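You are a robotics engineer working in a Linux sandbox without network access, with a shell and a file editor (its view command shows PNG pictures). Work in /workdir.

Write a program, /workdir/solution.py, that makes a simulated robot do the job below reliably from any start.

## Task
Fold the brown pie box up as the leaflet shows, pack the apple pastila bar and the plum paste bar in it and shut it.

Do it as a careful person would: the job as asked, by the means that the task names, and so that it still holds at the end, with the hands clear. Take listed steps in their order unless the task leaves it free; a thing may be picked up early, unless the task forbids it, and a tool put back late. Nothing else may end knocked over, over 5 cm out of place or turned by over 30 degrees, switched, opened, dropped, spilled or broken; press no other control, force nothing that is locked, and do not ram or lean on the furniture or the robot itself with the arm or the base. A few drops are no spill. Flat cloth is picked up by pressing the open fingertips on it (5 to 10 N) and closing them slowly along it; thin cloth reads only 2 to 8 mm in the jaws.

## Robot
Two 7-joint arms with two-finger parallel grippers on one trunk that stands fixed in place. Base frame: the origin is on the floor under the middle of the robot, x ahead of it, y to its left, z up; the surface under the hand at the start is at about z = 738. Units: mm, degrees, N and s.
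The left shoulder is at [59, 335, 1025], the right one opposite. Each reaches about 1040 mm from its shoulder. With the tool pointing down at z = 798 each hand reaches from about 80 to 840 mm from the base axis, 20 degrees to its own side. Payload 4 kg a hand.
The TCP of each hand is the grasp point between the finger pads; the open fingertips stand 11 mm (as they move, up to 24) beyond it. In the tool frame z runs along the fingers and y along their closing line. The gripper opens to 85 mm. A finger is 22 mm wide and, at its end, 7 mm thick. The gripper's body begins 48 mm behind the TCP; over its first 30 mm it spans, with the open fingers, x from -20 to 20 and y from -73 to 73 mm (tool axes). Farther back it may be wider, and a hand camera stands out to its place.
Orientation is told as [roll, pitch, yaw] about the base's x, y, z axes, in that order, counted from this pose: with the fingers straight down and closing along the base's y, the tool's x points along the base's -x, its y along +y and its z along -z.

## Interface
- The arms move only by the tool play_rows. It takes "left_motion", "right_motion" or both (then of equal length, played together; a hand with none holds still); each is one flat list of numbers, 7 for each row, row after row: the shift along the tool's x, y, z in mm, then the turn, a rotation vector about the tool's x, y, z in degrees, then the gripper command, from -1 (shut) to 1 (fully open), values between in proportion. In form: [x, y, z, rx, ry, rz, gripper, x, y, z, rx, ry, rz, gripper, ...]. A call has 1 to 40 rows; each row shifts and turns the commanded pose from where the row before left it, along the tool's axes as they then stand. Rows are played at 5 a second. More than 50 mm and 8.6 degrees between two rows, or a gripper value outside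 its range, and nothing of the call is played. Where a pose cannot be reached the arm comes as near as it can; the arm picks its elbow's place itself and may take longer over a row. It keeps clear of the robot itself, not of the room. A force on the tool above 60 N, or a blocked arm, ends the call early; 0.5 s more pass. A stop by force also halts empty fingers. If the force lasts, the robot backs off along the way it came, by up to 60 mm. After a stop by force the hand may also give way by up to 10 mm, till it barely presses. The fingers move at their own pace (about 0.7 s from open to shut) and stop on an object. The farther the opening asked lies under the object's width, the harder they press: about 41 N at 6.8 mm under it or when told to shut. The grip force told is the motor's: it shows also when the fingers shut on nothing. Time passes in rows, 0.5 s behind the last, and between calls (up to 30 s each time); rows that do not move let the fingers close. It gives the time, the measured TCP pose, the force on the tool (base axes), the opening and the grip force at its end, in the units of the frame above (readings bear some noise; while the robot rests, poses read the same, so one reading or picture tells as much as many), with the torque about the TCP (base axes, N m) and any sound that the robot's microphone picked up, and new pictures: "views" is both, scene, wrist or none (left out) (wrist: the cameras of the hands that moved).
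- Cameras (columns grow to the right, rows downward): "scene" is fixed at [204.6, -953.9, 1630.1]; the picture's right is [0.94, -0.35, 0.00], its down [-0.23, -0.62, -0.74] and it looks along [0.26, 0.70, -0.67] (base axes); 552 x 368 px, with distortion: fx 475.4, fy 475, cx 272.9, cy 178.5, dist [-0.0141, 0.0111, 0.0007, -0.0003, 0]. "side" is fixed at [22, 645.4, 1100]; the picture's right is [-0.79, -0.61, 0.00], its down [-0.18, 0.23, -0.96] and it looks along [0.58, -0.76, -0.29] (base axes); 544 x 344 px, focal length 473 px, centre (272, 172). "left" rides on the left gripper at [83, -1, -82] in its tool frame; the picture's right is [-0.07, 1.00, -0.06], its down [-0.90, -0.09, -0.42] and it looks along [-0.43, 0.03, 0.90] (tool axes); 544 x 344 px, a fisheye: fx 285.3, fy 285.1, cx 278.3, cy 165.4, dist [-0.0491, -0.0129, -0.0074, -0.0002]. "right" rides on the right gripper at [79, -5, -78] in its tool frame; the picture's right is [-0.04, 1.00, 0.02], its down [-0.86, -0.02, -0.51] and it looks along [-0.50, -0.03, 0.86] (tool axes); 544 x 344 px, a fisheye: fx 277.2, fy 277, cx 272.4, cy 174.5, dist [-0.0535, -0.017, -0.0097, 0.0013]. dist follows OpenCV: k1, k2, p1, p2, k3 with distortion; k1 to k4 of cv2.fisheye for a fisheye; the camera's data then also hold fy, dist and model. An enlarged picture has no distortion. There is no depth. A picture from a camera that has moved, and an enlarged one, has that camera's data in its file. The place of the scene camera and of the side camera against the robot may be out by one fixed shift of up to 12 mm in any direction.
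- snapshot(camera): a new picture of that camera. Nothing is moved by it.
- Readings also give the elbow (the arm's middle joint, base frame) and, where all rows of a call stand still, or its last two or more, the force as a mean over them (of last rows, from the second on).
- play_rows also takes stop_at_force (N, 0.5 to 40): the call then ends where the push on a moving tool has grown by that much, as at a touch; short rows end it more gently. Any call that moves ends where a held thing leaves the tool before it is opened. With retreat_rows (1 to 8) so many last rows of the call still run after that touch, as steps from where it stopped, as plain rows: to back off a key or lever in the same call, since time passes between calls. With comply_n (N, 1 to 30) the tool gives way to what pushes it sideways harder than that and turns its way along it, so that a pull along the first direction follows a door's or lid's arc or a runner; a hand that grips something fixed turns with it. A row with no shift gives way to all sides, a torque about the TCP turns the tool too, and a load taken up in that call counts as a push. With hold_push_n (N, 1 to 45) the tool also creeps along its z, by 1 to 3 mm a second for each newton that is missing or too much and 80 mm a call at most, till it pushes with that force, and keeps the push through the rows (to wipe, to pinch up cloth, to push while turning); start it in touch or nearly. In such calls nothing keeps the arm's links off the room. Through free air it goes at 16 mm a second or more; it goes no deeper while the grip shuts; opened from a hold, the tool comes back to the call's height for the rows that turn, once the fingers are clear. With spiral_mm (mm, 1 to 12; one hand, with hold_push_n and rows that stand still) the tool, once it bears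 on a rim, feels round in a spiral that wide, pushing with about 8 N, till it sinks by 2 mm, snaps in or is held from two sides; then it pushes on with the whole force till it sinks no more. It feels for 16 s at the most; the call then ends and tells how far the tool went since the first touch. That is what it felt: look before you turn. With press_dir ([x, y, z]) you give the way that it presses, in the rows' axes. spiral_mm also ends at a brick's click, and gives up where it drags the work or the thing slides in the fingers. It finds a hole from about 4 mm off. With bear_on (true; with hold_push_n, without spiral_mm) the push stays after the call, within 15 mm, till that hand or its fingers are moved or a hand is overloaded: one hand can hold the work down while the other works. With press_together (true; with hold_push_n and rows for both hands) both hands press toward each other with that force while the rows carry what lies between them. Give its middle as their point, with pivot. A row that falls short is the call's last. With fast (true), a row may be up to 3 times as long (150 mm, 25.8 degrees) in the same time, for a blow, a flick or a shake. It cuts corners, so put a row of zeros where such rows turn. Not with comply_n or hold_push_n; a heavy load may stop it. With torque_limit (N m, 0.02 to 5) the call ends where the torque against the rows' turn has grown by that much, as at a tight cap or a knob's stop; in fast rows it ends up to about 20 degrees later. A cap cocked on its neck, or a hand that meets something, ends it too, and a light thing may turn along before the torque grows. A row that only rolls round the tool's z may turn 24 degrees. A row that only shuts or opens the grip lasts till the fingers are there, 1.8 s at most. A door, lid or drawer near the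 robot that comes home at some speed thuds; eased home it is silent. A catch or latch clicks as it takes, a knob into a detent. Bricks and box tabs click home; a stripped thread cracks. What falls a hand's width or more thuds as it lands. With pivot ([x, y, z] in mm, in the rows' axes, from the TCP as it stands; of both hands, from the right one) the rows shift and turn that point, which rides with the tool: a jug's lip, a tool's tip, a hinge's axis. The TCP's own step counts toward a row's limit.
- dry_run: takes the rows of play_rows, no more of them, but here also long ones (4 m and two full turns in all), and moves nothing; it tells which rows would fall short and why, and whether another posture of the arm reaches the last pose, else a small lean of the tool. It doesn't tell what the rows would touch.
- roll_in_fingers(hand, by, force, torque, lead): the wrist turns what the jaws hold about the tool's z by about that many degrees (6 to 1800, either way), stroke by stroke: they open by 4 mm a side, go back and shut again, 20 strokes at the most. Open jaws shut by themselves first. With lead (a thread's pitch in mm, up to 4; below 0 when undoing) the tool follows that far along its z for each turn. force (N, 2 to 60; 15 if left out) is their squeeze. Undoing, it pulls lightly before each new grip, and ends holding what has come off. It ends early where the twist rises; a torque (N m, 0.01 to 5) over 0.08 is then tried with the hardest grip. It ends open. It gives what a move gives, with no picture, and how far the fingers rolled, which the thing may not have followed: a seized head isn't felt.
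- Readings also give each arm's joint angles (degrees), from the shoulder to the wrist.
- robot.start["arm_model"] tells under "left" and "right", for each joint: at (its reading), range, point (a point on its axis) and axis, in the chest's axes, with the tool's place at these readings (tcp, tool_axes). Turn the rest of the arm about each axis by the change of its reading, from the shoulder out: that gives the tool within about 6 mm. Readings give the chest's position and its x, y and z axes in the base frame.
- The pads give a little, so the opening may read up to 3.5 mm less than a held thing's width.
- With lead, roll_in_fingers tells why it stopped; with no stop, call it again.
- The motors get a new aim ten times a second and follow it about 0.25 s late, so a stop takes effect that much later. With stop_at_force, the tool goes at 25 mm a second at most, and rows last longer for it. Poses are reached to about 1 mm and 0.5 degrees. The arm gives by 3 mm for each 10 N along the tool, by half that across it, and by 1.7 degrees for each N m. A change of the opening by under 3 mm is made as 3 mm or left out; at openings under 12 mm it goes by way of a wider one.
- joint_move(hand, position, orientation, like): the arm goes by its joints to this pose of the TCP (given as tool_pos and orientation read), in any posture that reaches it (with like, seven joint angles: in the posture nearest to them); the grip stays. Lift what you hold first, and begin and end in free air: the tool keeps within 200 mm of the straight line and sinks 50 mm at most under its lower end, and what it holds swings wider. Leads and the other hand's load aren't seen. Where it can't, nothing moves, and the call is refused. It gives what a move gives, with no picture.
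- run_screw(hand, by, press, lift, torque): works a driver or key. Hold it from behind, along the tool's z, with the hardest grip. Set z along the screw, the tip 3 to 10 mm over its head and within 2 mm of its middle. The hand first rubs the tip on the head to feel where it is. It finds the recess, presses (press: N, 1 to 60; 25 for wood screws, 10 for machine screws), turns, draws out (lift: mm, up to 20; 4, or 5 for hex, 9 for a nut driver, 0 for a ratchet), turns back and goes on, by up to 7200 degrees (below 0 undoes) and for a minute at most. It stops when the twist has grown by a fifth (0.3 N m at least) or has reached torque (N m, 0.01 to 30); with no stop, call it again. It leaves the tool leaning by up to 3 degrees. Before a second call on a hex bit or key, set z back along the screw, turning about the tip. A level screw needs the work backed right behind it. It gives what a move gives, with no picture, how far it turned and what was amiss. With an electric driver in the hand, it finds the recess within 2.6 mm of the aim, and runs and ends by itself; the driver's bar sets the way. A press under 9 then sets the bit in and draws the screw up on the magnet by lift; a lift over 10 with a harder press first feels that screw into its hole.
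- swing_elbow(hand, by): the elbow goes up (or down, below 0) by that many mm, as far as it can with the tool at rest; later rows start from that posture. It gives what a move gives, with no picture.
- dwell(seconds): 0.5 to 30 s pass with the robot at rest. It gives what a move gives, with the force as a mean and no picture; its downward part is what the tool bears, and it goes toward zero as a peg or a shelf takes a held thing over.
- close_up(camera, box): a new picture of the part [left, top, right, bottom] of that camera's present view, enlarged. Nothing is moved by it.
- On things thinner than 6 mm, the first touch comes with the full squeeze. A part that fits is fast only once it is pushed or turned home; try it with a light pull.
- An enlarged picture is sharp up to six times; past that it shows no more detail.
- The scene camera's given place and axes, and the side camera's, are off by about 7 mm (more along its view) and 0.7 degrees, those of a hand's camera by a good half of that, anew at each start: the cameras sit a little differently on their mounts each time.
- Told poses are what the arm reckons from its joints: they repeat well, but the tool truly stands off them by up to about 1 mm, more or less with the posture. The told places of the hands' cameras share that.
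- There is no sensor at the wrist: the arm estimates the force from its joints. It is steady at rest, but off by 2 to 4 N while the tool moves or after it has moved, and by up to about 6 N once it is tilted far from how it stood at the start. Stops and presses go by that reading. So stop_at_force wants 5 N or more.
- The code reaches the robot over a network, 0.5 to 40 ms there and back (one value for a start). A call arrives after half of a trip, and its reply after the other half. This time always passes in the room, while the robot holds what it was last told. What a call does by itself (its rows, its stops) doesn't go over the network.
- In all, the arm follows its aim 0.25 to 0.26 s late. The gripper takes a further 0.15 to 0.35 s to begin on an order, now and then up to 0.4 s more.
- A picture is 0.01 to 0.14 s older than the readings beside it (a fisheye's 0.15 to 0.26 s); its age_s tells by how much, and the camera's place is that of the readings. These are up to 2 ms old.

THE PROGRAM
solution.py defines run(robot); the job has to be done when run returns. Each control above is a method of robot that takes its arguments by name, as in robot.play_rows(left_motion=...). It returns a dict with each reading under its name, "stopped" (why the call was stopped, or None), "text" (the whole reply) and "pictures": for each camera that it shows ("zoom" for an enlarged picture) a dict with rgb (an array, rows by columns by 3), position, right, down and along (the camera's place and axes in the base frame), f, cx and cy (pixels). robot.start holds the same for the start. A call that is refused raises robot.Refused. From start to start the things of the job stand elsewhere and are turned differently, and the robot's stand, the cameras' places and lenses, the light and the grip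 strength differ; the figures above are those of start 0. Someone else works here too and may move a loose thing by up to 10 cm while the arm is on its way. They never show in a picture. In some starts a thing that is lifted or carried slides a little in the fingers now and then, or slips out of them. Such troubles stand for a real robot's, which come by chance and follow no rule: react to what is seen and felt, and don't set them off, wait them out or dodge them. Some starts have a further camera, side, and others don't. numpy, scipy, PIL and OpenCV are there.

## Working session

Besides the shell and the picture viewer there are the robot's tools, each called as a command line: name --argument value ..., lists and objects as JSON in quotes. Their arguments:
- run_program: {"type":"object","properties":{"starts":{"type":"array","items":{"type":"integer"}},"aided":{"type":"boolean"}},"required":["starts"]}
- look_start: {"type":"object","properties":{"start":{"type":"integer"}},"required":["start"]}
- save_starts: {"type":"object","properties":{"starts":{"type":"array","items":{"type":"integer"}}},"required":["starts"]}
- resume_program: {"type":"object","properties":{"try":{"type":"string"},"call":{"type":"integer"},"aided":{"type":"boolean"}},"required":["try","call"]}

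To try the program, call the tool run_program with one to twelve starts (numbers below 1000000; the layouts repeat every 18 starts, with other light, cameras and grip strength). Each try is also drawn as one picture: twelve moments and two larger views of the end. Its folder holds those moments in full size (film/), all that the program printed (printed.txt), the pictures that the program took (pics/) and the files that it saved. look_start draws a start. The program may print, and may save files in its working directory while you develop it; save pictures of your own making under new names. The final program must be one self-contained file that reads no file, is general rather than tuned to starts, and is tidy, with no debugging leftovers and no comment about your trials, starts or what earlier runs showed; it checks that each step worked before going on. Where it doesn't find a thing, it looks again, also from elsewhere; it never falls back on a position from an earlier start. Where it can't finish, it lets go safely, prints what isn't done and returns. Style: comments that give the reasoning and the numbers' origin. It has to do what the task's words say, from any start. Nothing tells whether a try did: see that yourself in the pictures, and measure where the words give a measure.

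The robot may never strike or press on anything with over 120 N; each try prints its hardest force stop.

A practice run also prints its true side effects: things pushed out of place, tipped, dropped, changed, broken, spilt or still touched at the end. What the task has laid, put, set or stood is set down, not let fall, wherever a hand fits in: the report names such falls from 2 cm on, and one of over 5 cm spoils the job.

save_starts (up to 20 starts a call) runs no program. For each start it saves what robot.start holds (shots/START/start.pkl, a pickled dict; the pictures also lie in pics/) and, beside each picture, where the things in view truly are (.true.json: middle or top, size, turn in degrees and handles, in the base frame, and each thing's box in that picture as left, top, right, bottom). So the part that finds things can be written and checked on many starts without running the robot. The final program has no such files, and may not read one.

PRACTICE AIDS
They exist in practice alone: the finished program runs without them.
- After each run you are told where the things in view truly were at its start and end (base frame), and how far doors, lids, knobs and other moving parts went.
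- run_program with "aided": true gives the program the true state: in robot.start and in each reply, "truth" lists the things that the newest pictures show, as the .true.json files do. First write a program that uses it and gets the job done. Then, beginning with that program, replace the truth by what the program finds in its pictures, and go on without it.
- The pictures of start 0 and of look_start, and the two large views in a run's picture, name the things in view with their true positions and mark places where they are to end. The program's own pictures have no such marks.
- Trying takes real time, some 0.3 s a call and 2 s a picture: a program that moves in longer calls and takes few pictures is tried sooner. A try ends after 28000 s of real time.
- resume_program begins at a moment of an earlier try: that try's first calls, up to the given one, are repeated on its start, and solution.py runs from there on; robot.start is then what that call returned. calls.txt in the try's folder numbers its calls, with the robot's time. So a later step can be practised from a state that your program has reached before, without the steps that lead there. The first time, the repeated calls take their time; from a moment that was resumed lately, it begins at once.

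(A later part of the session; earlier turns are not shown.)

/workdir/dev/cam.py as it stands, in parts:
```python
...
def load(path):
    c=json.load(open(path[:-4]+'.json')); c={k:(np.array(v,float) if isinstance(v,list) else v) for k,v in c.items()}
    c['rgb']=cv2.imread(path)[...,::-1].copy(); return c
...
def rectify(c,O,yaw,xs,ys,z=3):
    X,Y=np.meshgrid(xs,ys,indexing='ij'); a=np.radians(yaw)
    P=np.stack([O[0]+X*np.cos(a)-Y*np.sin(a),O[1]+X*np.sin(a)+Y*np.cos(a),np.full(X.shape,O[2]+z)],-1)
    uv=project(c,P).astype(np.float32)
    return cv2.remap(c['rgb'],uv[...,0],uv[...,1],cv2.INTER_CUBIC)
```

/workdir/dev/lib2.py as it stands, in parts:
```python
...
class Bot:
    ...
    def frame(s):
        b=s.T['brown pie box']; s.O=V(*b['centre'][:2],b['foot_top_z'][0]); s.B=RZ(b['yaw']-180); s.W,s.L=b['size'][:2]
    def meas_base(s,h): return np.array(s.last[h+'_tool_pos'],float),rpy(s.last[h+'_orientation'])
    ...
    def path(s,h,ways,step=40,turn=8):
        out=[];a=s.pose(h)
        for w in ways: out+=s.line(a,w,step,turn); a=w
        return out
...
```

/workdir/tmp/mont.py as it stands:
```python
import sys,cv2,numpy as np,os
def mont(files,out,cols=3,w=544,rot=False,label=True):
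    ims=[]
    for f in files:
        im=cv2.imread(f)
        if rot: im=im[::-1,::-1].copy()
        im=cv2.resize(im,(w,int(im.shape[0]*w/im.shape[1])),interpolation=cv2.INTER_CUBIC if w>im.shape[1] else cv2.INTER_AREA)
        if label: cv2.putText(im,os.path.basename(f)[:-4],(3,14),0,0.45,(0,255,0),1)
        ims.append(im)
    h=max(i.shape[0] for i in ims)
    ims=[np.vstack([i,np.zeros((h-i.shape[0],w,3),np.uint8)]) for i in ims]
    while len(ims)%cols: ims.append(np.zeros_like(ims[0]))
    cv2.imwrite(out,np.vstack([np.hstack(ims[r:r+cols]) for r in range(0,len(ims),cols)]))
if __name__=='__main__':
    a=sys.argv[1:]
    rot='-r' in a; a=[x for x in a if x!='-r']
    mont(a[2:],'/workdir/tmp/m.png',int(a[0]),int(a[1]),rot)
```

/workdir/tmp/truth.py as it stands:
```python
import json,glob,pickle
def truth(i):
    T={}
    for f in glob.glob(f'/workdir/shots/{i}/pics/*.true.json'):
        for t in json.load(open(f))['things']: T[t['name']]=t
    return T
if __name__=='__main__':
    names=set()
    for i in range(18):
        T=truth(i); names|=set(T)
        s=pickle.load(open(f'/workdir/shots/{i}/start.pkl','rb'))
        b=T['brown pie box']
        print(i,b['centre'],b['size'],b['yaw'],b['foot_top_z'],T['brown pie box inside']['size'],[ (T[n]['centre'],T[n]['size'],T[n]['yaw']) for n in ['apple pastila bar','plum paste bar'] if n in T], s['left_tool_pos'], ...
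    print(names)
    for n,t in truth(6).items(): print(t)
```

run_program --starts '[16,34]' --aided true

```text
start 16: the program ran to its end; ended at 135 s after 80 calls; force stops 0; side effects: none; picture: runs/044_start16/film.png
truly, at the start (base frame, mm): brown pie box middle [550.0, -223.0, 742.0], turned 166.0 degrees; apple pastila bar middle [498.0, 128.0, 761.0], turned 167.0 degrees; brown pie box inside top [550.0, -225.0, 743.0], turned 166.0 degrees; plum paste bar middle [519.0, 204.0, 761.0], turned 170.0 degrees; sweets board middle [517.0, 166.0, 747.0], turned 75.0 degrees; brown pie box right side middle [450.0, -199.0, 742.0], turned to -0.0 degrees (shut 90.0, open 0.0); brown pie box right back ear middle [424.0, -306.0, 742.0], turned to 0.0 degrees (shut 90.0, open 0.0); brown pie box back wall middle [524.0, -333.0, 742.0], turned to -0.0 degrees (shut 90.0, open 0.0); brown pie box right front ear middle [476.0, -93.0, 742.0], turned to -0.0 degrees (shut 90.0, open 0.0); brown pie box left side middle [651.0, -248.0, 742.0], turned to -0.0 degrees (shut 90.0, open 0.0); brown pie box front wall middle [577.0, -114.0, 742.0], turned to -0.0 degrees (shut 90.0, open 0.0); brown pie box left back ear middle [625.0, -354.0, 742.0], turned to 0.0 degrees (shut 90.0, open 0.0); brown pie box right lid wing middle [408.0, -420.0, 742.0], turned to 0.0 degrees (shut 90.0, open 0.0); brown pie box lid middle [499.0, -438.0, 742.0], turned to 0.0 degrees (shut 90.0, open 0.0); brown pie box wall top middle [584.0, -82.0, 742.0], turned to -0.0 degrees (shut 90.0, open 0.0); brown pie box inner wall middle [592.0, -51.0, 742.0], turned to 0.0 degrees (shut 90.0, open 0.0)
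truly, at the end (base frame, mm): brown pie box middle [550.0, -223.0, 742.0], turned 166.0 degrees; apple pastila bar middle [499.0, 128.0, 761.0], turned 167.0 degrees; brown pie box inside top [550.0, -225.0, 743.0], turned 166.0 degrees; plum paste bar middle [519.0, 204.0, 761.0], turned 170.0 degrees; sweets board middle [517.0, 166.0, 747.0], turned 75.0 degrees; brown pie box inner wall middle [592.0, -51.0, 742.0], turned to 0.0 degrees (shut 90.0, open 0.0); brown pie box right front ear middle [476.0, -93.0, 742.0], turned to -0.0 degrees (shut 90.0, open 0.0); brown pie box wall top middle [584.0, -82.0, 742.0], turned to -0.0 degrees (shut 90.0, open 0.0); brown pie box front wall middle [577.0, -114.0, 742.0], turned to -0.0 degrees (shut 90.0, open 0.0); brown pie box right side middle [450.0, -199.0, 742.0], turned to -0.0 degrees (shut 90.0, open 0.0); brown pie box right back ear middle [424.0, -306.0, 742.0], turned to 0.0 degrees (shut 90.0, open 0.0); brown pie box back wall middle [524.0, -333.0, 742.0], turned to -0.0 degrees (shut 90.0, open 0.0); brown pie box left side middle [651.0, -248.0, 742.0], turned to -0.0 degrees (shut 90.0, open 0.0); brown pie box left back ear middle [625.0, -354.0, 742.0], turned to 0.0 degrees (shut 90.0, open 0.0); brown pie box right lid wing middle [408.0, -420.0, 742.0], turned to 0.0 degrees (shut 90.0, open 0.0); brown pie box lid middle [499.0, -438.0, 742.0], turned to 0.0 degrees (shut 90.0, open 0.0)
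truly, parts that move: brown pie box right side turns from 90 (shut) to 0 (open) degrees: -0 at the start, -0 to -0 on the way, -0 at the end; brown pie box right back ear turns from 90 (shut) to 0 (open) degrees: 0 at the start, 0 to 0 on the way, 0 at the end; brown pie box back wall turns from 90 (shut) to 0 (open) degrees: -0 at the start, -0 to -0 on the way, -0 at the end; brown pie box right front ear turns from 90 (shut) to 0 (open) degrees: -0 at the start, -0 to -0 on the way, -0 at the end; brown pie box left side turns from 90 (shut) to 0 (open) degrees: -0 at the start, -0 to -0 on the way, -0 at the end; brown pie box front wall turns from 90 (shut) to 0 (open) degrees: -0 at the start, -0 to -0 on the way, -0 at the end; brown pie box left back ear turns from 90 (shut) to 0 (open) degrees: 0 at the start, 0 to 0 on the way, 0 at the end; brown pie box right lid wing turns from 90 (shut) to 0 (open) degrees: 0 at the start, 0 to 0 on the way, 0 at the end
left [2.1, 33.5, -20.4, 93.6, 13.8, 55.3, -17.0] [-0.3 -0.1  0.2]
plum  44.0  47: 47.2/0.1 1.8s 43.5: 43.9/2.1 1.3s up 43.6/1.6
plum  44.0  47: 46.9/0.0 1.3s 43: 43.6/2.5 1.4s up 43.6/2.6
plum  44.0  47: 47.5/0.1 1.3s 42.5: 43.6/3.4 1.5s up 43.6/3.5
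   >> 16 ['stopped in row 4 (left hand): the held thing left the tool; the commanded pose is now the measured one']
plum  44.0  47: 47.5/0.0 1.4s 42: 42.2/2.9 2.9s up 42.2/2.6
plum  44.0  55: 55.4/0.0 1.7s 43: 43.6/0.1 1.7s up 43.6/0.1
plum  44.0  55: 55.1/0.1 1.7s 42.5: 42.9/0.6 1.9s up 42.9/1.0
plum  44.0  47: 47.5/0.1 1.5s 41.5: 42.2/2.7 1.7s up 42.2/2.2
   >> 33 ['stopped in row 4 (left hand): the held thing left the tool; the commanded pose is now the measured one']
plum  44.0  47: 47.2/0.0 1.7s 41: 41.6/2.2 3.0s up 41.6/1.9
   >> 38 ['stopped in row 4 (left hand): the held thing left the tool; the commanded pose is now the measured one']
plum  44.0  47: 47.5/0.0 1.7s 40: 40.9/3.1 3.2s up 40.9/2.2
plum  44.0  47: 47.5/0.0 1.7s 43: 43.6/0.1 1.5s up 43.6/0.0
plum  44.0  60: 60.4/0.0 1.7s 42: 42.2/0.0 1.9s up 42.2/0.0
plum  44.0  47: 47.5/0.1 1.6s 43: 43.6/0.1 1.5s up 43.6/0.1
plum  44.0  47: 47.5/0.1 1.3s 38: 39.9/8.9 1.7s up 39.9/9.2
plum  44.0  47: 46.9/0.0 1.5s 43: 42.9/0.1 1.3s up 42.9/0.0
apple 44.0  47: 46.9/0.0 1.7s 43.5: 43.9/0.4 1.3s up 43.9/0.1
apple 44.0  47: 46.9/0.1 1.3s 43: 43.9/3.1 1.3s up 43.9/3.4
apple 44.0  47: 46.9/0.1 1.3s 42.5: 43.9/17.0 1.9s up 43.9/17.5
apple 44.0  47: 47.5/0.0 1.3s 42: 43.9/17.6 1.9s up 43.9/17.4

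start 34: the program ran to its end; ended at 135 s after 79 calls; force stops 0; side effects: plum bar broken; picture: runs/044_start34/film.png
truly, at the start (base frame, mm): brown pie box middle [550.0, -223.0, 742.0], turned 166.0 degrees; apple pastila bar middle [498.0, 128.0, 761.0], turned 167.0 degrees; brown pie box inside top [550.0, -225.0, 743.0], turned 166.0 degrees; plum paste bar middle [519.0, 204.0, 761.0], turned 170.0 degrees; sweets board middle [517.0, 166.0, 747.0], turned 75.0 degrees; brown pie box right side middle [450.0, -199.0, 742.0], turned to -0.0 degrees (shut 90.0, open 0.0); brown pie box right back ear middle [424.0, -306.0, 742.0], turned to 0.0 degrees (shut 90.0, open 0.0); brown pie box back wall middle [524.0, -333.0, 742.0], turned to -0.0 degrees (shut 90.0, open 0.0); brown pie box right front ear middle [476.0, -93.0, 742.0], turned to -0.0 degrees (shut 90.0, open 0.0); brown pie box front wall middle [577.0, -114.0, 742.0], turned to -0.0 degrees (shut 90.0, open 0.0); brown pie box left side middle [651.0, -248.0, 742.0], turned to -0.0 degrees (shut 90.0, open 0.0); brown pie box left back ear middle [625.0, -354.0, 742.0], turned to 0.0 degrees (shut 90.0, open 0.0); brown pie box right lid wing middle [408.0, -420.0, 742.0], turned to 0.0 degrees (shut 90.0, open 0.0); brown pie box lid middle [499.0, -438.0, 742.0], turned to 0.0 degrees (shut 90.0, open 0.0); brown pie box wall top middle [584.0, -82.0, 742.0], turned to -0.0 degrees (shut 90.0, open 0.0); brown pie box left front ear middle [676.0, -142.0, 742.0], turned to -0.0 degrees (shut 90.0, open 0.0)
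truly, at the end (base frame, mm): brown pie box middle [550.0, -223.0, 742.0], turned 166.0 degrees; apple pastila bar middle [498.0, 129.0, 761.0], turned 167.0 degrees; brown pie box inside top [550.0, -225.0, 743.0], turned 166.0 degrees; plum paste bar middle [519.0, 204.0, 761.0], turned 170.0 degrees; sweets board middle [517.0, 166.0, 747.0], turned 75.0 degrees; brown pie box inner wall middle [592.0, -51.0, 742.0], turned to 0.0 degrees (shut 90.0, open 0.0); brown pie box right front ear middle [476.0, -93.0, 742.0], turned to -0.0 degrees (shut 90.0, open 0.0); brown pie box wall top middle [584.0, -82.0, 742.0], turned to -0.0 degrees (shut 90.0, open 0.0); brown pie box front wall middle [577.0, -114.0, 742.0], turned to -0.0 degrees (shut 90.0, open 0.0); brown pie box right side middle [450.0, -199.0, 742.0], turned to -0.0 degrees (shut 90.0, open 0.0); brown pie box right back ear middle [424.0, -306.0, 742.0], turned to 0.0 degrees (shut 90.0, open 0.0); brown pie box back wall middle [524.0, -333.0, 742.0], turned to -0.0 degrees (shut 90.0, open 0.0); brown pie box left side middle [651.0, -248.0, 742.0], turned to -0.0 degrees (shut 90.0, open 0.0); brown pie box left back ear middle [625.0, -354.0, 742.0], turned to 0.0 degrees (shut 90.0, open 0.0); brown pie box right lid wing middle [408.0, -420.0, 742.0], turned to 0.0 degrees (shut 90.0, open 0.0); brown pie box lid middle [499.0, -438.0, 742.0], turned to 0.0 degrees (shut 90.0, open 0.0)
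truly, parts that move: brown pie box right side turns from 90 (shut) to 0 (open) degrees: -0 at the start, -0 to -0 on the way, -0 at the end; brown pie box right back ear turns from 90 (shut) to 0 (open) degrees: 0 at the start, 0 to 0 on the way, 0 at the end; brown pie box back wall turns from 90 (shut) to 0 (open) degrees: -0 at the start, -0 to -0 on the way, -0 at the end; brown pie box right front ear turns from 90 (shut) to 0 (open) degrees: -0 at the start, -0 to -0 on the way, -0 at the end; brown pie box front wall turns from 90 (shut) to 0 (open) degrees: -0 at the start, -0 to -0 on the way, -0 at the end; brown pie box left side turns from 90 (shut) to 0 (open) degrees: -0 at the start, -0 to -0 on the way, -0 at the end; brown pie box left back ear turns from 90 (shut) to 0 (open) degrees: 0 at the start, 0 to 0 on the way, 0 at the end; brown pie box right lid wing turns from 90 (shut) to 0 (open) degrees: 0 at the start, 0 to 0 on the way, 0 at the end
left [3.0, 33.6, -18.8, 93.3, 12.3, 55.4, -15.8] [-0.1  0.3 -0.4]
plum  44.0  47: 47.3/0.2 1.8s 43.5: 43.5/1.8 1.3s up 43.5/1.5
plum  44.0  47: 46.8/0.1 1.3s 43: 43.5/3.4 1.3s up 43.5/3.2
plum  44.0  47: 47.6/0.1 1.4s 42.5: 43.5/3.8 1.7s up 43.5/3.5
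   >> 17 ['stopped in row 1 (left hand): the held thing left the tool; the commanded pose is now the measured one']
plum  44.0  47: 47.3/0.1 1.3s 42: 44.4/0.1 2.5s up 42.3/0.0
plum  44.0  55: 55.3/0.0 1.7s 43: 43.2/0.1 1.8s up 43.2/0.0
plum  44.0  55: 55.3/0.0 1.8s 42.5: 42.3/0.1 1.7s up 42.3/0.1
plum  44.0  47: 47.3/0.1 1.7s 41.5: 41.7/0.9 1.8s up 41.7/1.3
plum  44.0  47: 46.8/0.2 1.5s 41: 41.7/2.5 1.7s up 41.7/2.6
   >> 37 ['heard: crack', 'stopped in row 4 (left hand): the held thing left the tool; the commanded pose is now the measured one']
plum  44.0  47: 47.3/0.0 1.7s 40: 40.5/1.0 3.5s up 40.5/1.0
plum  44.0  47: 47.3/0.0 1.6s 43: 43.2/0.0 1.5s up 43.5/0.1
plum  44.0  60: 60.4/0.1 1.7s 42: 42.3/0.1 1.8s up 42.3/0.1
plum  44.0  47: 47.3/0.2 1.8s 43: 43.2/0.1 1.5s up 43.5/0.0
plum  44.0  47: 47.3/0.0 1.3s 38: 39.6/9.0 2.0s up 39.6/9.0
plum  44.0  47: 47.3/0.1 1.6s 43: 43.2/0.0 1.7s up 43.2/0.1
apple 44.0  47: 47.3/0.0 1.7s 43.5: 44.0/2.5 1.3s up 44.0/1.7
apple 44.0  47: 46.8/0.0 1.4s 43: 44.0/3.7 1.3s up 44.0/3.6
apple 44.0  47: 46.8/0.0 1.3s 42.5: 44.0/17.9 1.5s up 44.0/17.4
apple 44.0  47: 47.6/0.0 1.4s 42: 44.0/18.4 1.9s up 44.0/18.3
```

```bash
cd /workdir; python3 -c "
import sys,pickle; sys.path.insert(0,'tmp')
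from truth import truth
for i in (16,34,52,1006,0,18,1,19,2,20,4,22,5,23,6,24,7,25):
    T=truth(i); s=pickle.load(open(f'shots/{i}/start.pkl','rb')); b=T['brown pie box']
    print(i,b['centre'],b['size'],b['yaw'],[(T[k]['centre'],T[k]['size'],T[k]['yaw']) for k in T if 'plum' in k],s['left_tool_pos'],s['right_tool_pos'],s['chest position'])
"; cat dev/cam.py dev/kin.py
```

```text
16 [550.0, -223.0, 742.0] [148.0, 167.0, 3.0] 166.0 [([519.0, 204.0, 761.0], [108.0, 44.0, 21.0], 170.0)] [521.3, 153.0, 1006.6] [479.9, -255.2, 1015.9] [0.2, 0.0, 1024.7]
34 [550.0, -223.0, 742.0] [148.0, 167.0, 3.0] 166.0 [([519.0, 204.0, 761.0], [108.0, 44.0, 21.0], 170.0)] [492.3, 230.2, 979.2] [484.6, -246.4, 1009.5] [0.1, -0.0, 1024.8]
52 [550.0, -223.0, 742.0] [148.0, 167.0, 3.0] 166.0 [([519.0, 204.0, 761.0], [108.0, 44.0, 21.0], 170.0)] [441.0, 130.3, 1057.2] [484.5, -246.9, 1025.1] [-0.0, 0.0, 1024.8]
1006 [550.0, -224.0, 742.0] [148.0, 167.0, 3.0] 166.0 [([519.0, 204.0, 761.0], [108.0, 44.0, 21.0], 170.0)] [504.9, 200.8, 1053.7] [417.7, -192.6, 1082.9] [-0.2, -0.1, 1024.7]
0 [591.0, -141.0, 740.0] [143.0, 155.0, 3.0] 132.0 [([516.0, 316.0, 757.0], [108.0, 44.0, 21.0], 11.0)] [478.2, 258.1, 1068.7] [514.9, -173.6, 974.4] [0.1, 0.0, 1024.7]
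18 [591.0, -141.0, 740.0] [143.0, 155.0, 3.0] 132.0 [([516.0, 316.0, 757.0], [108.0, 44.0, 21.0], 11.0)] [430.9, 160.3, 1062.3] [492.2, -231.7, 995.3] [0.2, -0.1, 1024.8]
1 [605.0, -244.0, 743.0] [141.0, 164.0, 3.0] 147.0 [([769.0, 91.0, 762.0], [108.0, 44.0, 21.0], -124.0)] [450.8, 599.6, 1058.0] [526.5, -340.8, 974.2] [-0.2, 0.1, 1025.0]
19 [605.0, -243.0, 743.0] [141.0, 164.0, 3.0] 147.0 [([769.0, 92.0, 762.0], [108.0, 44.0, 21.0], -124.0)] [518.1, 163.2, 1008.6] [527.9, -337.9, 1010.2] [0.2, -0.1, 1024.6]
2 [652.0, -208.0, 747.0] [155.0, 141.0, 3.0] 160.0 [([530.0, 178.0, 765.0], [108.0, 44.0, 21.0], -5.0)] [437.2, 142.5, 1045.9] [502.8, -301.6, 998.4] [0.2, -0.1, 1025.0]
20 [652.0, -208.0, 747.0] [155.0, 141.0, 3.0] 160.0 [([530.0, 178.0, 765.0], [108.0, 44.0, 21.0], -5.0)] [513.3, 179.0, 984.2] [470.5, -272.0, 1085.9] [-0.0, 0.0, 1024.7]
4 [680.0, -194.0, 732.0] [141.0, 150.0, 3.0] 179.0 [([617.0, 182.0, 750.0], [108.0, 44.0, 21.0], 73.0)] [491.4, 232.3, 1001.9] [558.4, -285.0, 974.4] [-0.0, -0.2, 1025.0]
22 [680.0, -194.0, 732.0] [141.0, 150.0, 3.0] 179.0 [([617.0, 182.0, 750.0], [108.0, 44.0, 21.0], 73.0)] [444.9, 114.9, 1048.3] [499.3, -215.3, 1039.5] [0.1, 0.1, 1024.7]
5 [588.0, 8.0, 742.0] [168.0, 143.0, 3.0] -131.0 [([593.0, 422.0, 760.0], [108.0, 44.0, 21.0], 43.0)] [570.0, 490.9, 976.9] [374.7, -26.4, 1083.5] [-0.1, 0.0, 1024.8]
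23 [588.0, 8.0, 742.0] [168.0, 143.0, 3.0] -131.0 [([593.0, 422.0, 760.0], [108.0, 44.0, 21.0], 43.0)] [489.3, 370.7, 1028.0] [452.7, -80.0, 1041.9] [-0.1, -0.0, 1025.0]
6 [443.0, -267.0, 739.0] [153.0, 167.0, 3.0] 167.0 [([493.0, 55.0, 756.0], [108.0, 44.0, 21.0], -77.0)] [538.2, 73.4, 1050.4] [521.0, -394.4, 971.7] [-0.2, -0.1, 1024.9]
24 [443.0, -267.0, 739.0] [153.0, 167.0, 3.0] 167.0 [([493.0, 55.0, 756.0], [108.0, 44.0, 21.0], -77.0)] [456.4, 54.8, 1020.6] [476.9, -382.9, 1035.5] [0.1, 0.2, 1024.9]
7 [484.0, -354.0, 737.0] [165.0, 155.0, 3.0] 171.0 [([583.0, 68.0, 755.0], [108.0, 44.0, 21.0], 74.0)] [497.1, 514.2, 994.8] [449.7, -436.7, 1071.1] [0.0, -0.1, 1024.9]
25 [484.0, -354.0, 737.0] [165.0, 155.0, 3.0] 171.0 [([583.0, 68.0, 755.0], [108.0, 44.0, 21.0], 74.0)] [498.2, 513.9, 991.7] [489.2, -399.2, 1023.1] [-0.1, -0.0, 1024.7]
import numpy as np, cv2, json
def load(path):
    c=json.load(open(path[:-4]+'.json')); c={k:(np.array(v,float) if isinstance(v,list) else v) for k,v in c.items()}
    c['rgb']=cv2.imread(path)[...,::-1].copy(); return c
def project(c,P):
    d=np.asarray(P,float)-c['position']; x,y,z=d@c['right'],d@c['down'],d@c['along']; k=c.get('dist')
    if c.get('model')=='fisheye':
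        r=np.hypot(x,y)+1e-9; t=np.arctan2(r,z); q=t*t
        s=t*(1+q*(k[0]+q*(k[1]+q*(k[2]+q*k[3]))))/r; s=np.where(t<1.25,s,1e3); x,y=x*s,y*s
    else:
        z=np.maximum(z,1e-3); x,y=x/z,y/z
        if k is not None:
            q=np.minimum(x*x+y*y,2); s=1+q*(k[0]+q*(k[1]+q*k[4]))
            x,y=x*s+2*k[2]*x*y+k[3]*(q+2*x*x),y*s+k[2]*(q+2*y*y)+2*k[3]*x*y
    return np.stack([c['cx']+c['f']*x,c['cy']+c.get('fy',c['f'])*y],-1)
def rectify(c,O,yaw,xs,ys,z=3):
    X,Y=np.meshgrid(xs,ys,indexing='ij'); a=np.radians(yaw)
    P=np.stack([O[0]+X*np.cos(a)-Y*np.sin(a),O[1]+X*np.sin(a)+Y*np.cos(a),np.full(X.shape,O[2]+z)],-1)
    uv=project(c,P).astype(np.float32)
    return cv2.remap(c['rgb'],uv[...,0],uv[...,1],cv2.INTER_CUBIC)
import numpy as np, pickle
from scipy.spatial.transform import Rotation as Rot
class Arm:
    def __init__(s,start,h):
        m=start['arm_model'][h]; s.at=np.array(m['at']); s.range=np.array(m['range'])
        C=np.array(start['chest axes']).T; c=np.array(start['chest position'])
        s.pt=np.array(m['point'])@C.T+c; s.ax=np.array(m['axis'])@C.T; s.tcp=C@np.array(m['tcp'])+c; s.R=C@np.array(m['tool_axes']).T
    def fk(s,q):
        Q=np.eye(3); t=np.zeros(3); P=[];A=[]
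        Rs=Rot.from_rotvec(s.ax*np.radians(np.asarray(q)-s.at)[:,None]).as_matrix()
        for p,a,R in zip(s.pt,s.ax,Rs):
            P.append(Q@p+t); A.append(Q@a); t=t+Q@(p-R@p); Q=Q@R
        P,A=np.array(P),np.array(A); p=Q@s.tcp+t
        return p,Q@s.R,np.vstack([np.cross(A,p-P).T,A.T]),P
```

```bash
cd /workdir; cat > tmp/top.py <<'E'
import sys; sys.path[:0]=['dev','tmp']
from cam import *; from truth import truth
ims=[]
for i in range(18):
    T=truth(i); b=T['brown pie box']; c=load(f'shots/{i}/pics/000_scene.png')
    xs=np.arange(1150,50,-4.); ys=np.arange(700,-900,-4.)
    im=rectify(c,[0,0,b['foot_top_z'][0]],0,xs,ys,0)[...,::-1].copy()
    px=lambda x,y:(int((700-y)/4),int((1150-x)/4))
    for s in (1,-1): cv2.circle(im,px(59,335*s),int(715/4),(255,255,0),1)
    cv2.putText(im,str(i),(5,20),0,.7,(0,255,0),2); ims.append(im)
for k in range(2): cv2.imwrite(f'tmp/top{k}.png',np.vstack([np.hstack(ims[k*9+j*3:k*9+j*3+3]) for j in range(3)]))
E
python3 tmp/top.py
```

```text
(no output)
```

View /workdir/tmp/top0.png

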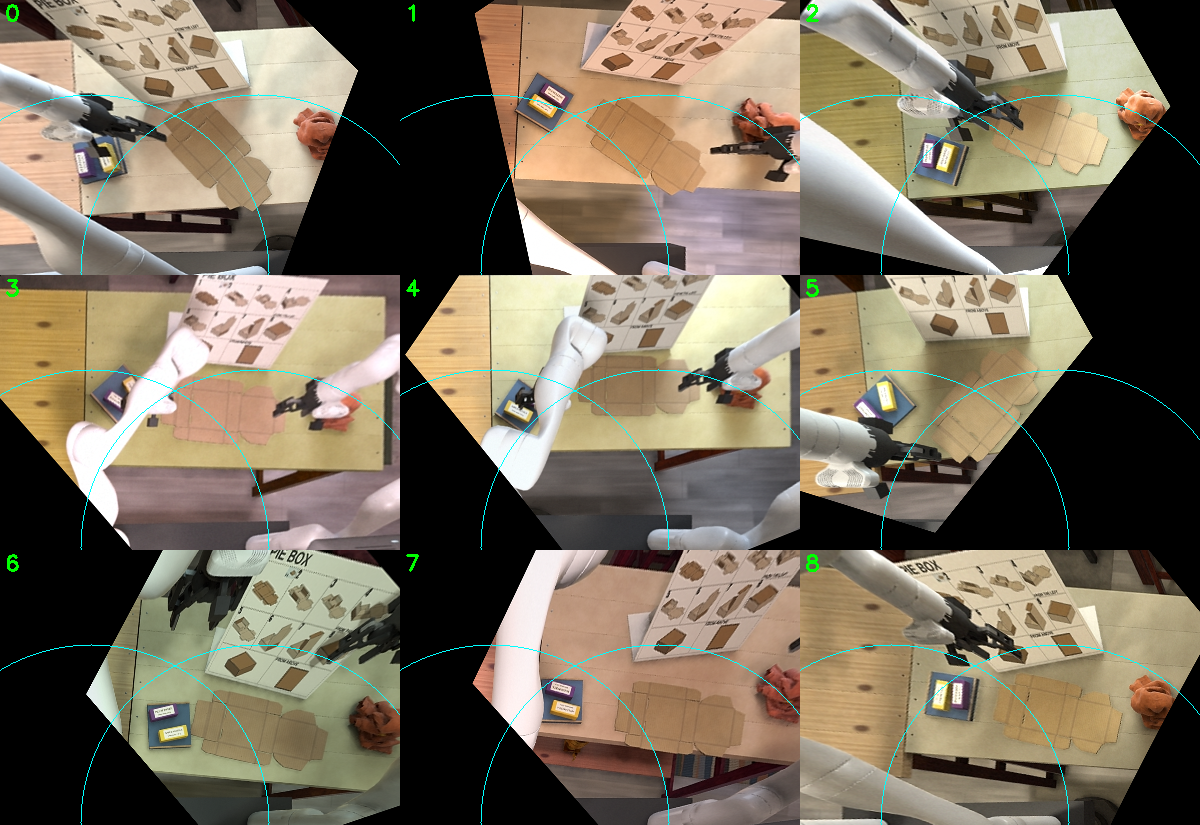

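View /workdir/tmp/top1.png

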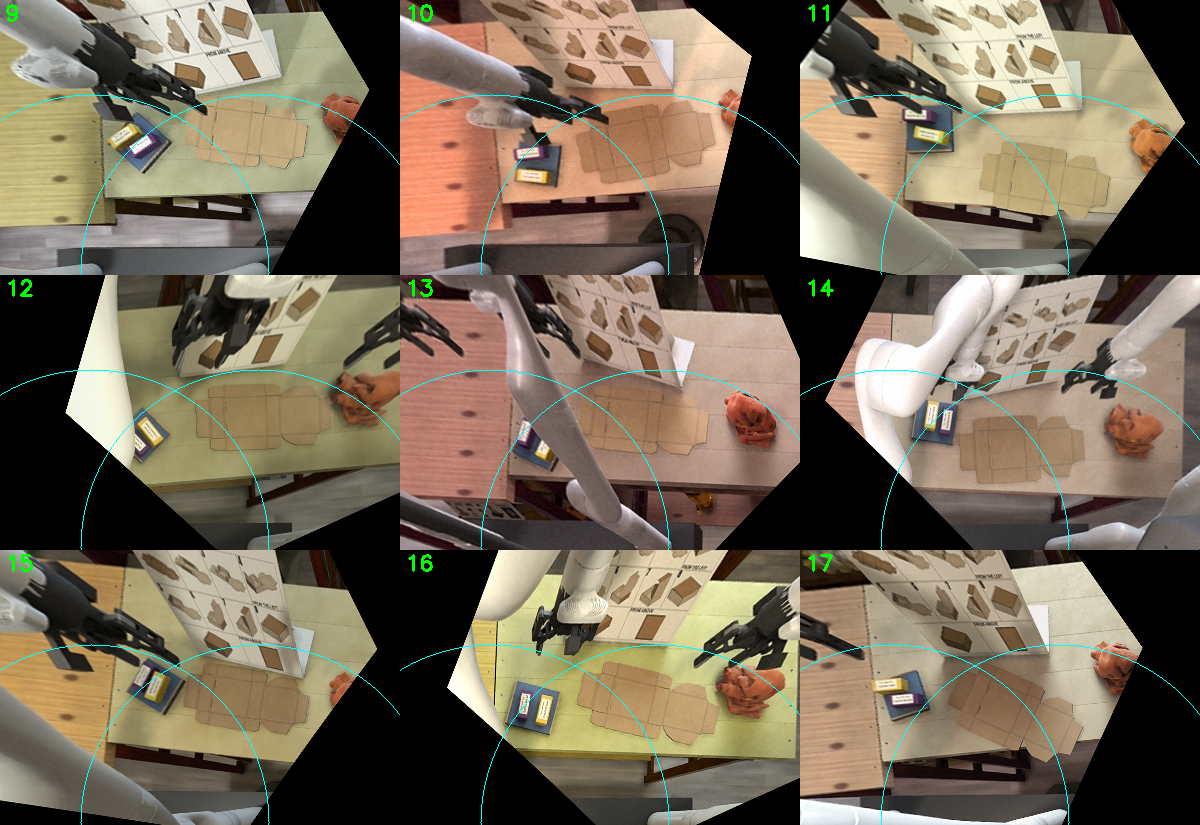

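```bash
cd /workdir; for d in runs/0*; do n=$(ls $d/pics 2>/dev/null| grep -c 'right.png'); [ $n -gt 0 ] && echo $d $(ls $d/pics | grep png | tr '\n' ' '); done; python3 -c "
import pickle
s=pickle.load(open('shots/16/start.pkl','rb'))
print(s['arm_model']['right']['range'], s['arm_model']['left']['range'])
print({k:(v if k!='rgb' else v.shape) for k,v in s['pictures']['right'].items()})
"; cat runs/020_start16/pics/*zoom.json | head -c 600; tail -n 14 runs/020_start16/solution.py
```

```text
runs/002_start6 000_left.png 000_right.png 000_scene.png 000_side.png 001_right.png 001_scene.png 002_zoom.png 003_zoom.png 004_zoom.png 005_zoom.png 006_zoom.png 007_zoom.png 008_zoom.png 009_zoom.png 010_zoom.png 011_zoom.png 012_right.png 012_scene.png 013_right.png 013_scene.png 014_zoom.png
runs/003_start5 000_left.png 000_right.png 000_scene.png 000_side.png
runs/004_start6 000_left.png 000_right.png 000_scene.png 000_side.png 001_right.png 001_scene.png 002_zoom.png 003_right.png 003_scene.png 004_zoom.png 005_right.png 005_scene.png 006_zoom.png 007_right.png 007_scene.png 008_zoom.png
runs/005_start16 000_left.png 000_right.png 000_scene.png 000_side.png 022_zoom.png 023_zoom.png 024_zoom.png
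runs/007_start16 000_left.png 000_right.png 000_scene.png 000_side.png 023_zoom.png 029_zoom.png 033_zoom.png 038_zoom.png
runs/008_start16 000_left.png 000_right.png 000_scene.png 000_side.png 023_zoom.png 028_zoom.png 033_zoom.png 037_zoom.png
runs/017_start16 000_left.png 000_right.png 000_scene.png 000_side.png
runs/018_start16 000_left.png 000_right.png 000_scene.png 000_side.png 067_zoom.png
runs/020_start16 000_left.png 000_right.png 000_scene.png 000_side.png 003_right.png 004_zoom.png 005_zoom.png 006_zoom.png
runs/044_start16 000_left.png 000_right.png 000_scene.png 000_side.png
runs/044_start34 000_left.png 000_right.png 000_scene.png 000_side.png
[[-175.0, 175.0], [-126.0, 126.0], [-175.0, 175.0], [2.0, 145.0], [-175.0, 175.0], [-117.0, 117.0], [-175.0, 175.0]] [[-175.0, 175.0], [-126.0, 126.0], [-175.0, 175.0], [2.0, 145.0], [-175.0, 175.0], [-117.0, 117.0], [-175.0, 175.0]]
{'position': array([ 406.5, -251.4, 1093.9]), 'right': array([-0.043 ,  0.9947, -0.0942]), 'down': array([0.9159, 0.0769, 0.3939]), 'along': array([ 0.3989, -0.0694, -0.9143]), 'f': 276.3, 'cx': 276.8, 'cy': 175.7, 'fy': 276.1, 'dist': array([-0.0369, -0.0118, -0.0069,  0.0017]), 'model': 'fisheye', 'age_s': 0.192, 'rgb': (344, 544, 3)}
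{"position": [528.1, -283.0, 1134.6], "right": [-0.1751, -0.9813, -0.0788], "down": [-0.9758, 0.1623, 0.1464], "along": [-0.1309, 0.1025, -0.9861], "f": 499.5, "cx": 525.0, "cy": 431.1, "age_s": 0.175}{"position": [528.1, -283.0, 1134.6], "right": [-0.1751, -0.9813, -0.0788], "down": [-0.9758, 0.1623, 0.1464], "along": [-0.1309, 0.1025, -0.9861], "f": 599.5, "cx": 214.1, "cy": 406.6, "age_s": 0.195}{"position": [528.1, -283.0, 1134.7], "right": [-0.1752, -0.9813, -0.0788], "down": [-0.9758, 0.1623, 0.1463], "along": [-0.1309, 0.1025, -0.9861], "f": 213.6, "cx": 85.7, "cy": 457.9, "age_s": 0.19    for y in (100,-60,-230): b.zoom('right',(0,y,0),290)
    posture(b,'left',tip((0,150,200),RL,0))
    b.both([tip((0,50,120),RL,0)],[tip((-W/2-H-5,-22,120),lean(90),0)])
    b.go('left',tip((0,50,18),RL,0)); b.play(left=[b.pose('left')]*2); touch(b,'left',(0,0,-20)); press(b,'left',40); b.rep('hold'); b.frame()
    side(b,-1,H); b.frame()
    b.go('right',tip((0,-60,110),lean(90),0))
    side(b,1,H); b.frame()
    b.go('right',tip((40,-130,110),lean(90),0))
    ear(b,1,-1,H); ear(b,-1,-1,H)
    b.zoom('side',(0,0,40),330)
    unload(b,'left',20); b.go('left',tip((20,L/2+100,18),RL,0)); b.play(left=[b.pose('left')]*2); touch(b,'left',(0,0,-20)); press(b,'left',40); b.rep('hold'); b.frame()
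    ear(b,-1,1,H); b.go('right',tip((0,40,100),lean(180),30)); ear(b,1,1,H)
    b.go('right',tip((0,-20,100),lean(90),0))
    b.zoom('scene',(0,0,40),330)
```

```bash
cd /workdir; python3 -c "
import cv2,glob
for f in sorted(glob.glob('runs/020_start16/pics/00[3-6]*.png')): print(f,cv2.imread(f).shape)
"; python3 tmp/mont.py 2 640 runs/020_start16/pics/003_right.png runs/020_start16/pics/004_zoom.png runs/020_start16/pics/005_zoom.png runs/020_start16/pics/006_zoom.png
```

```text
runs/020_start16/pics/003_right.png (344, 544, 3)
runs/020_start16/pics/004_zoom.png (544, 544, 3)
runs/020_start16/pics/005_zoom.png (544, 544, 3)
runs/020_start16/pics/006_zoom.png (544, 544, 3)
```

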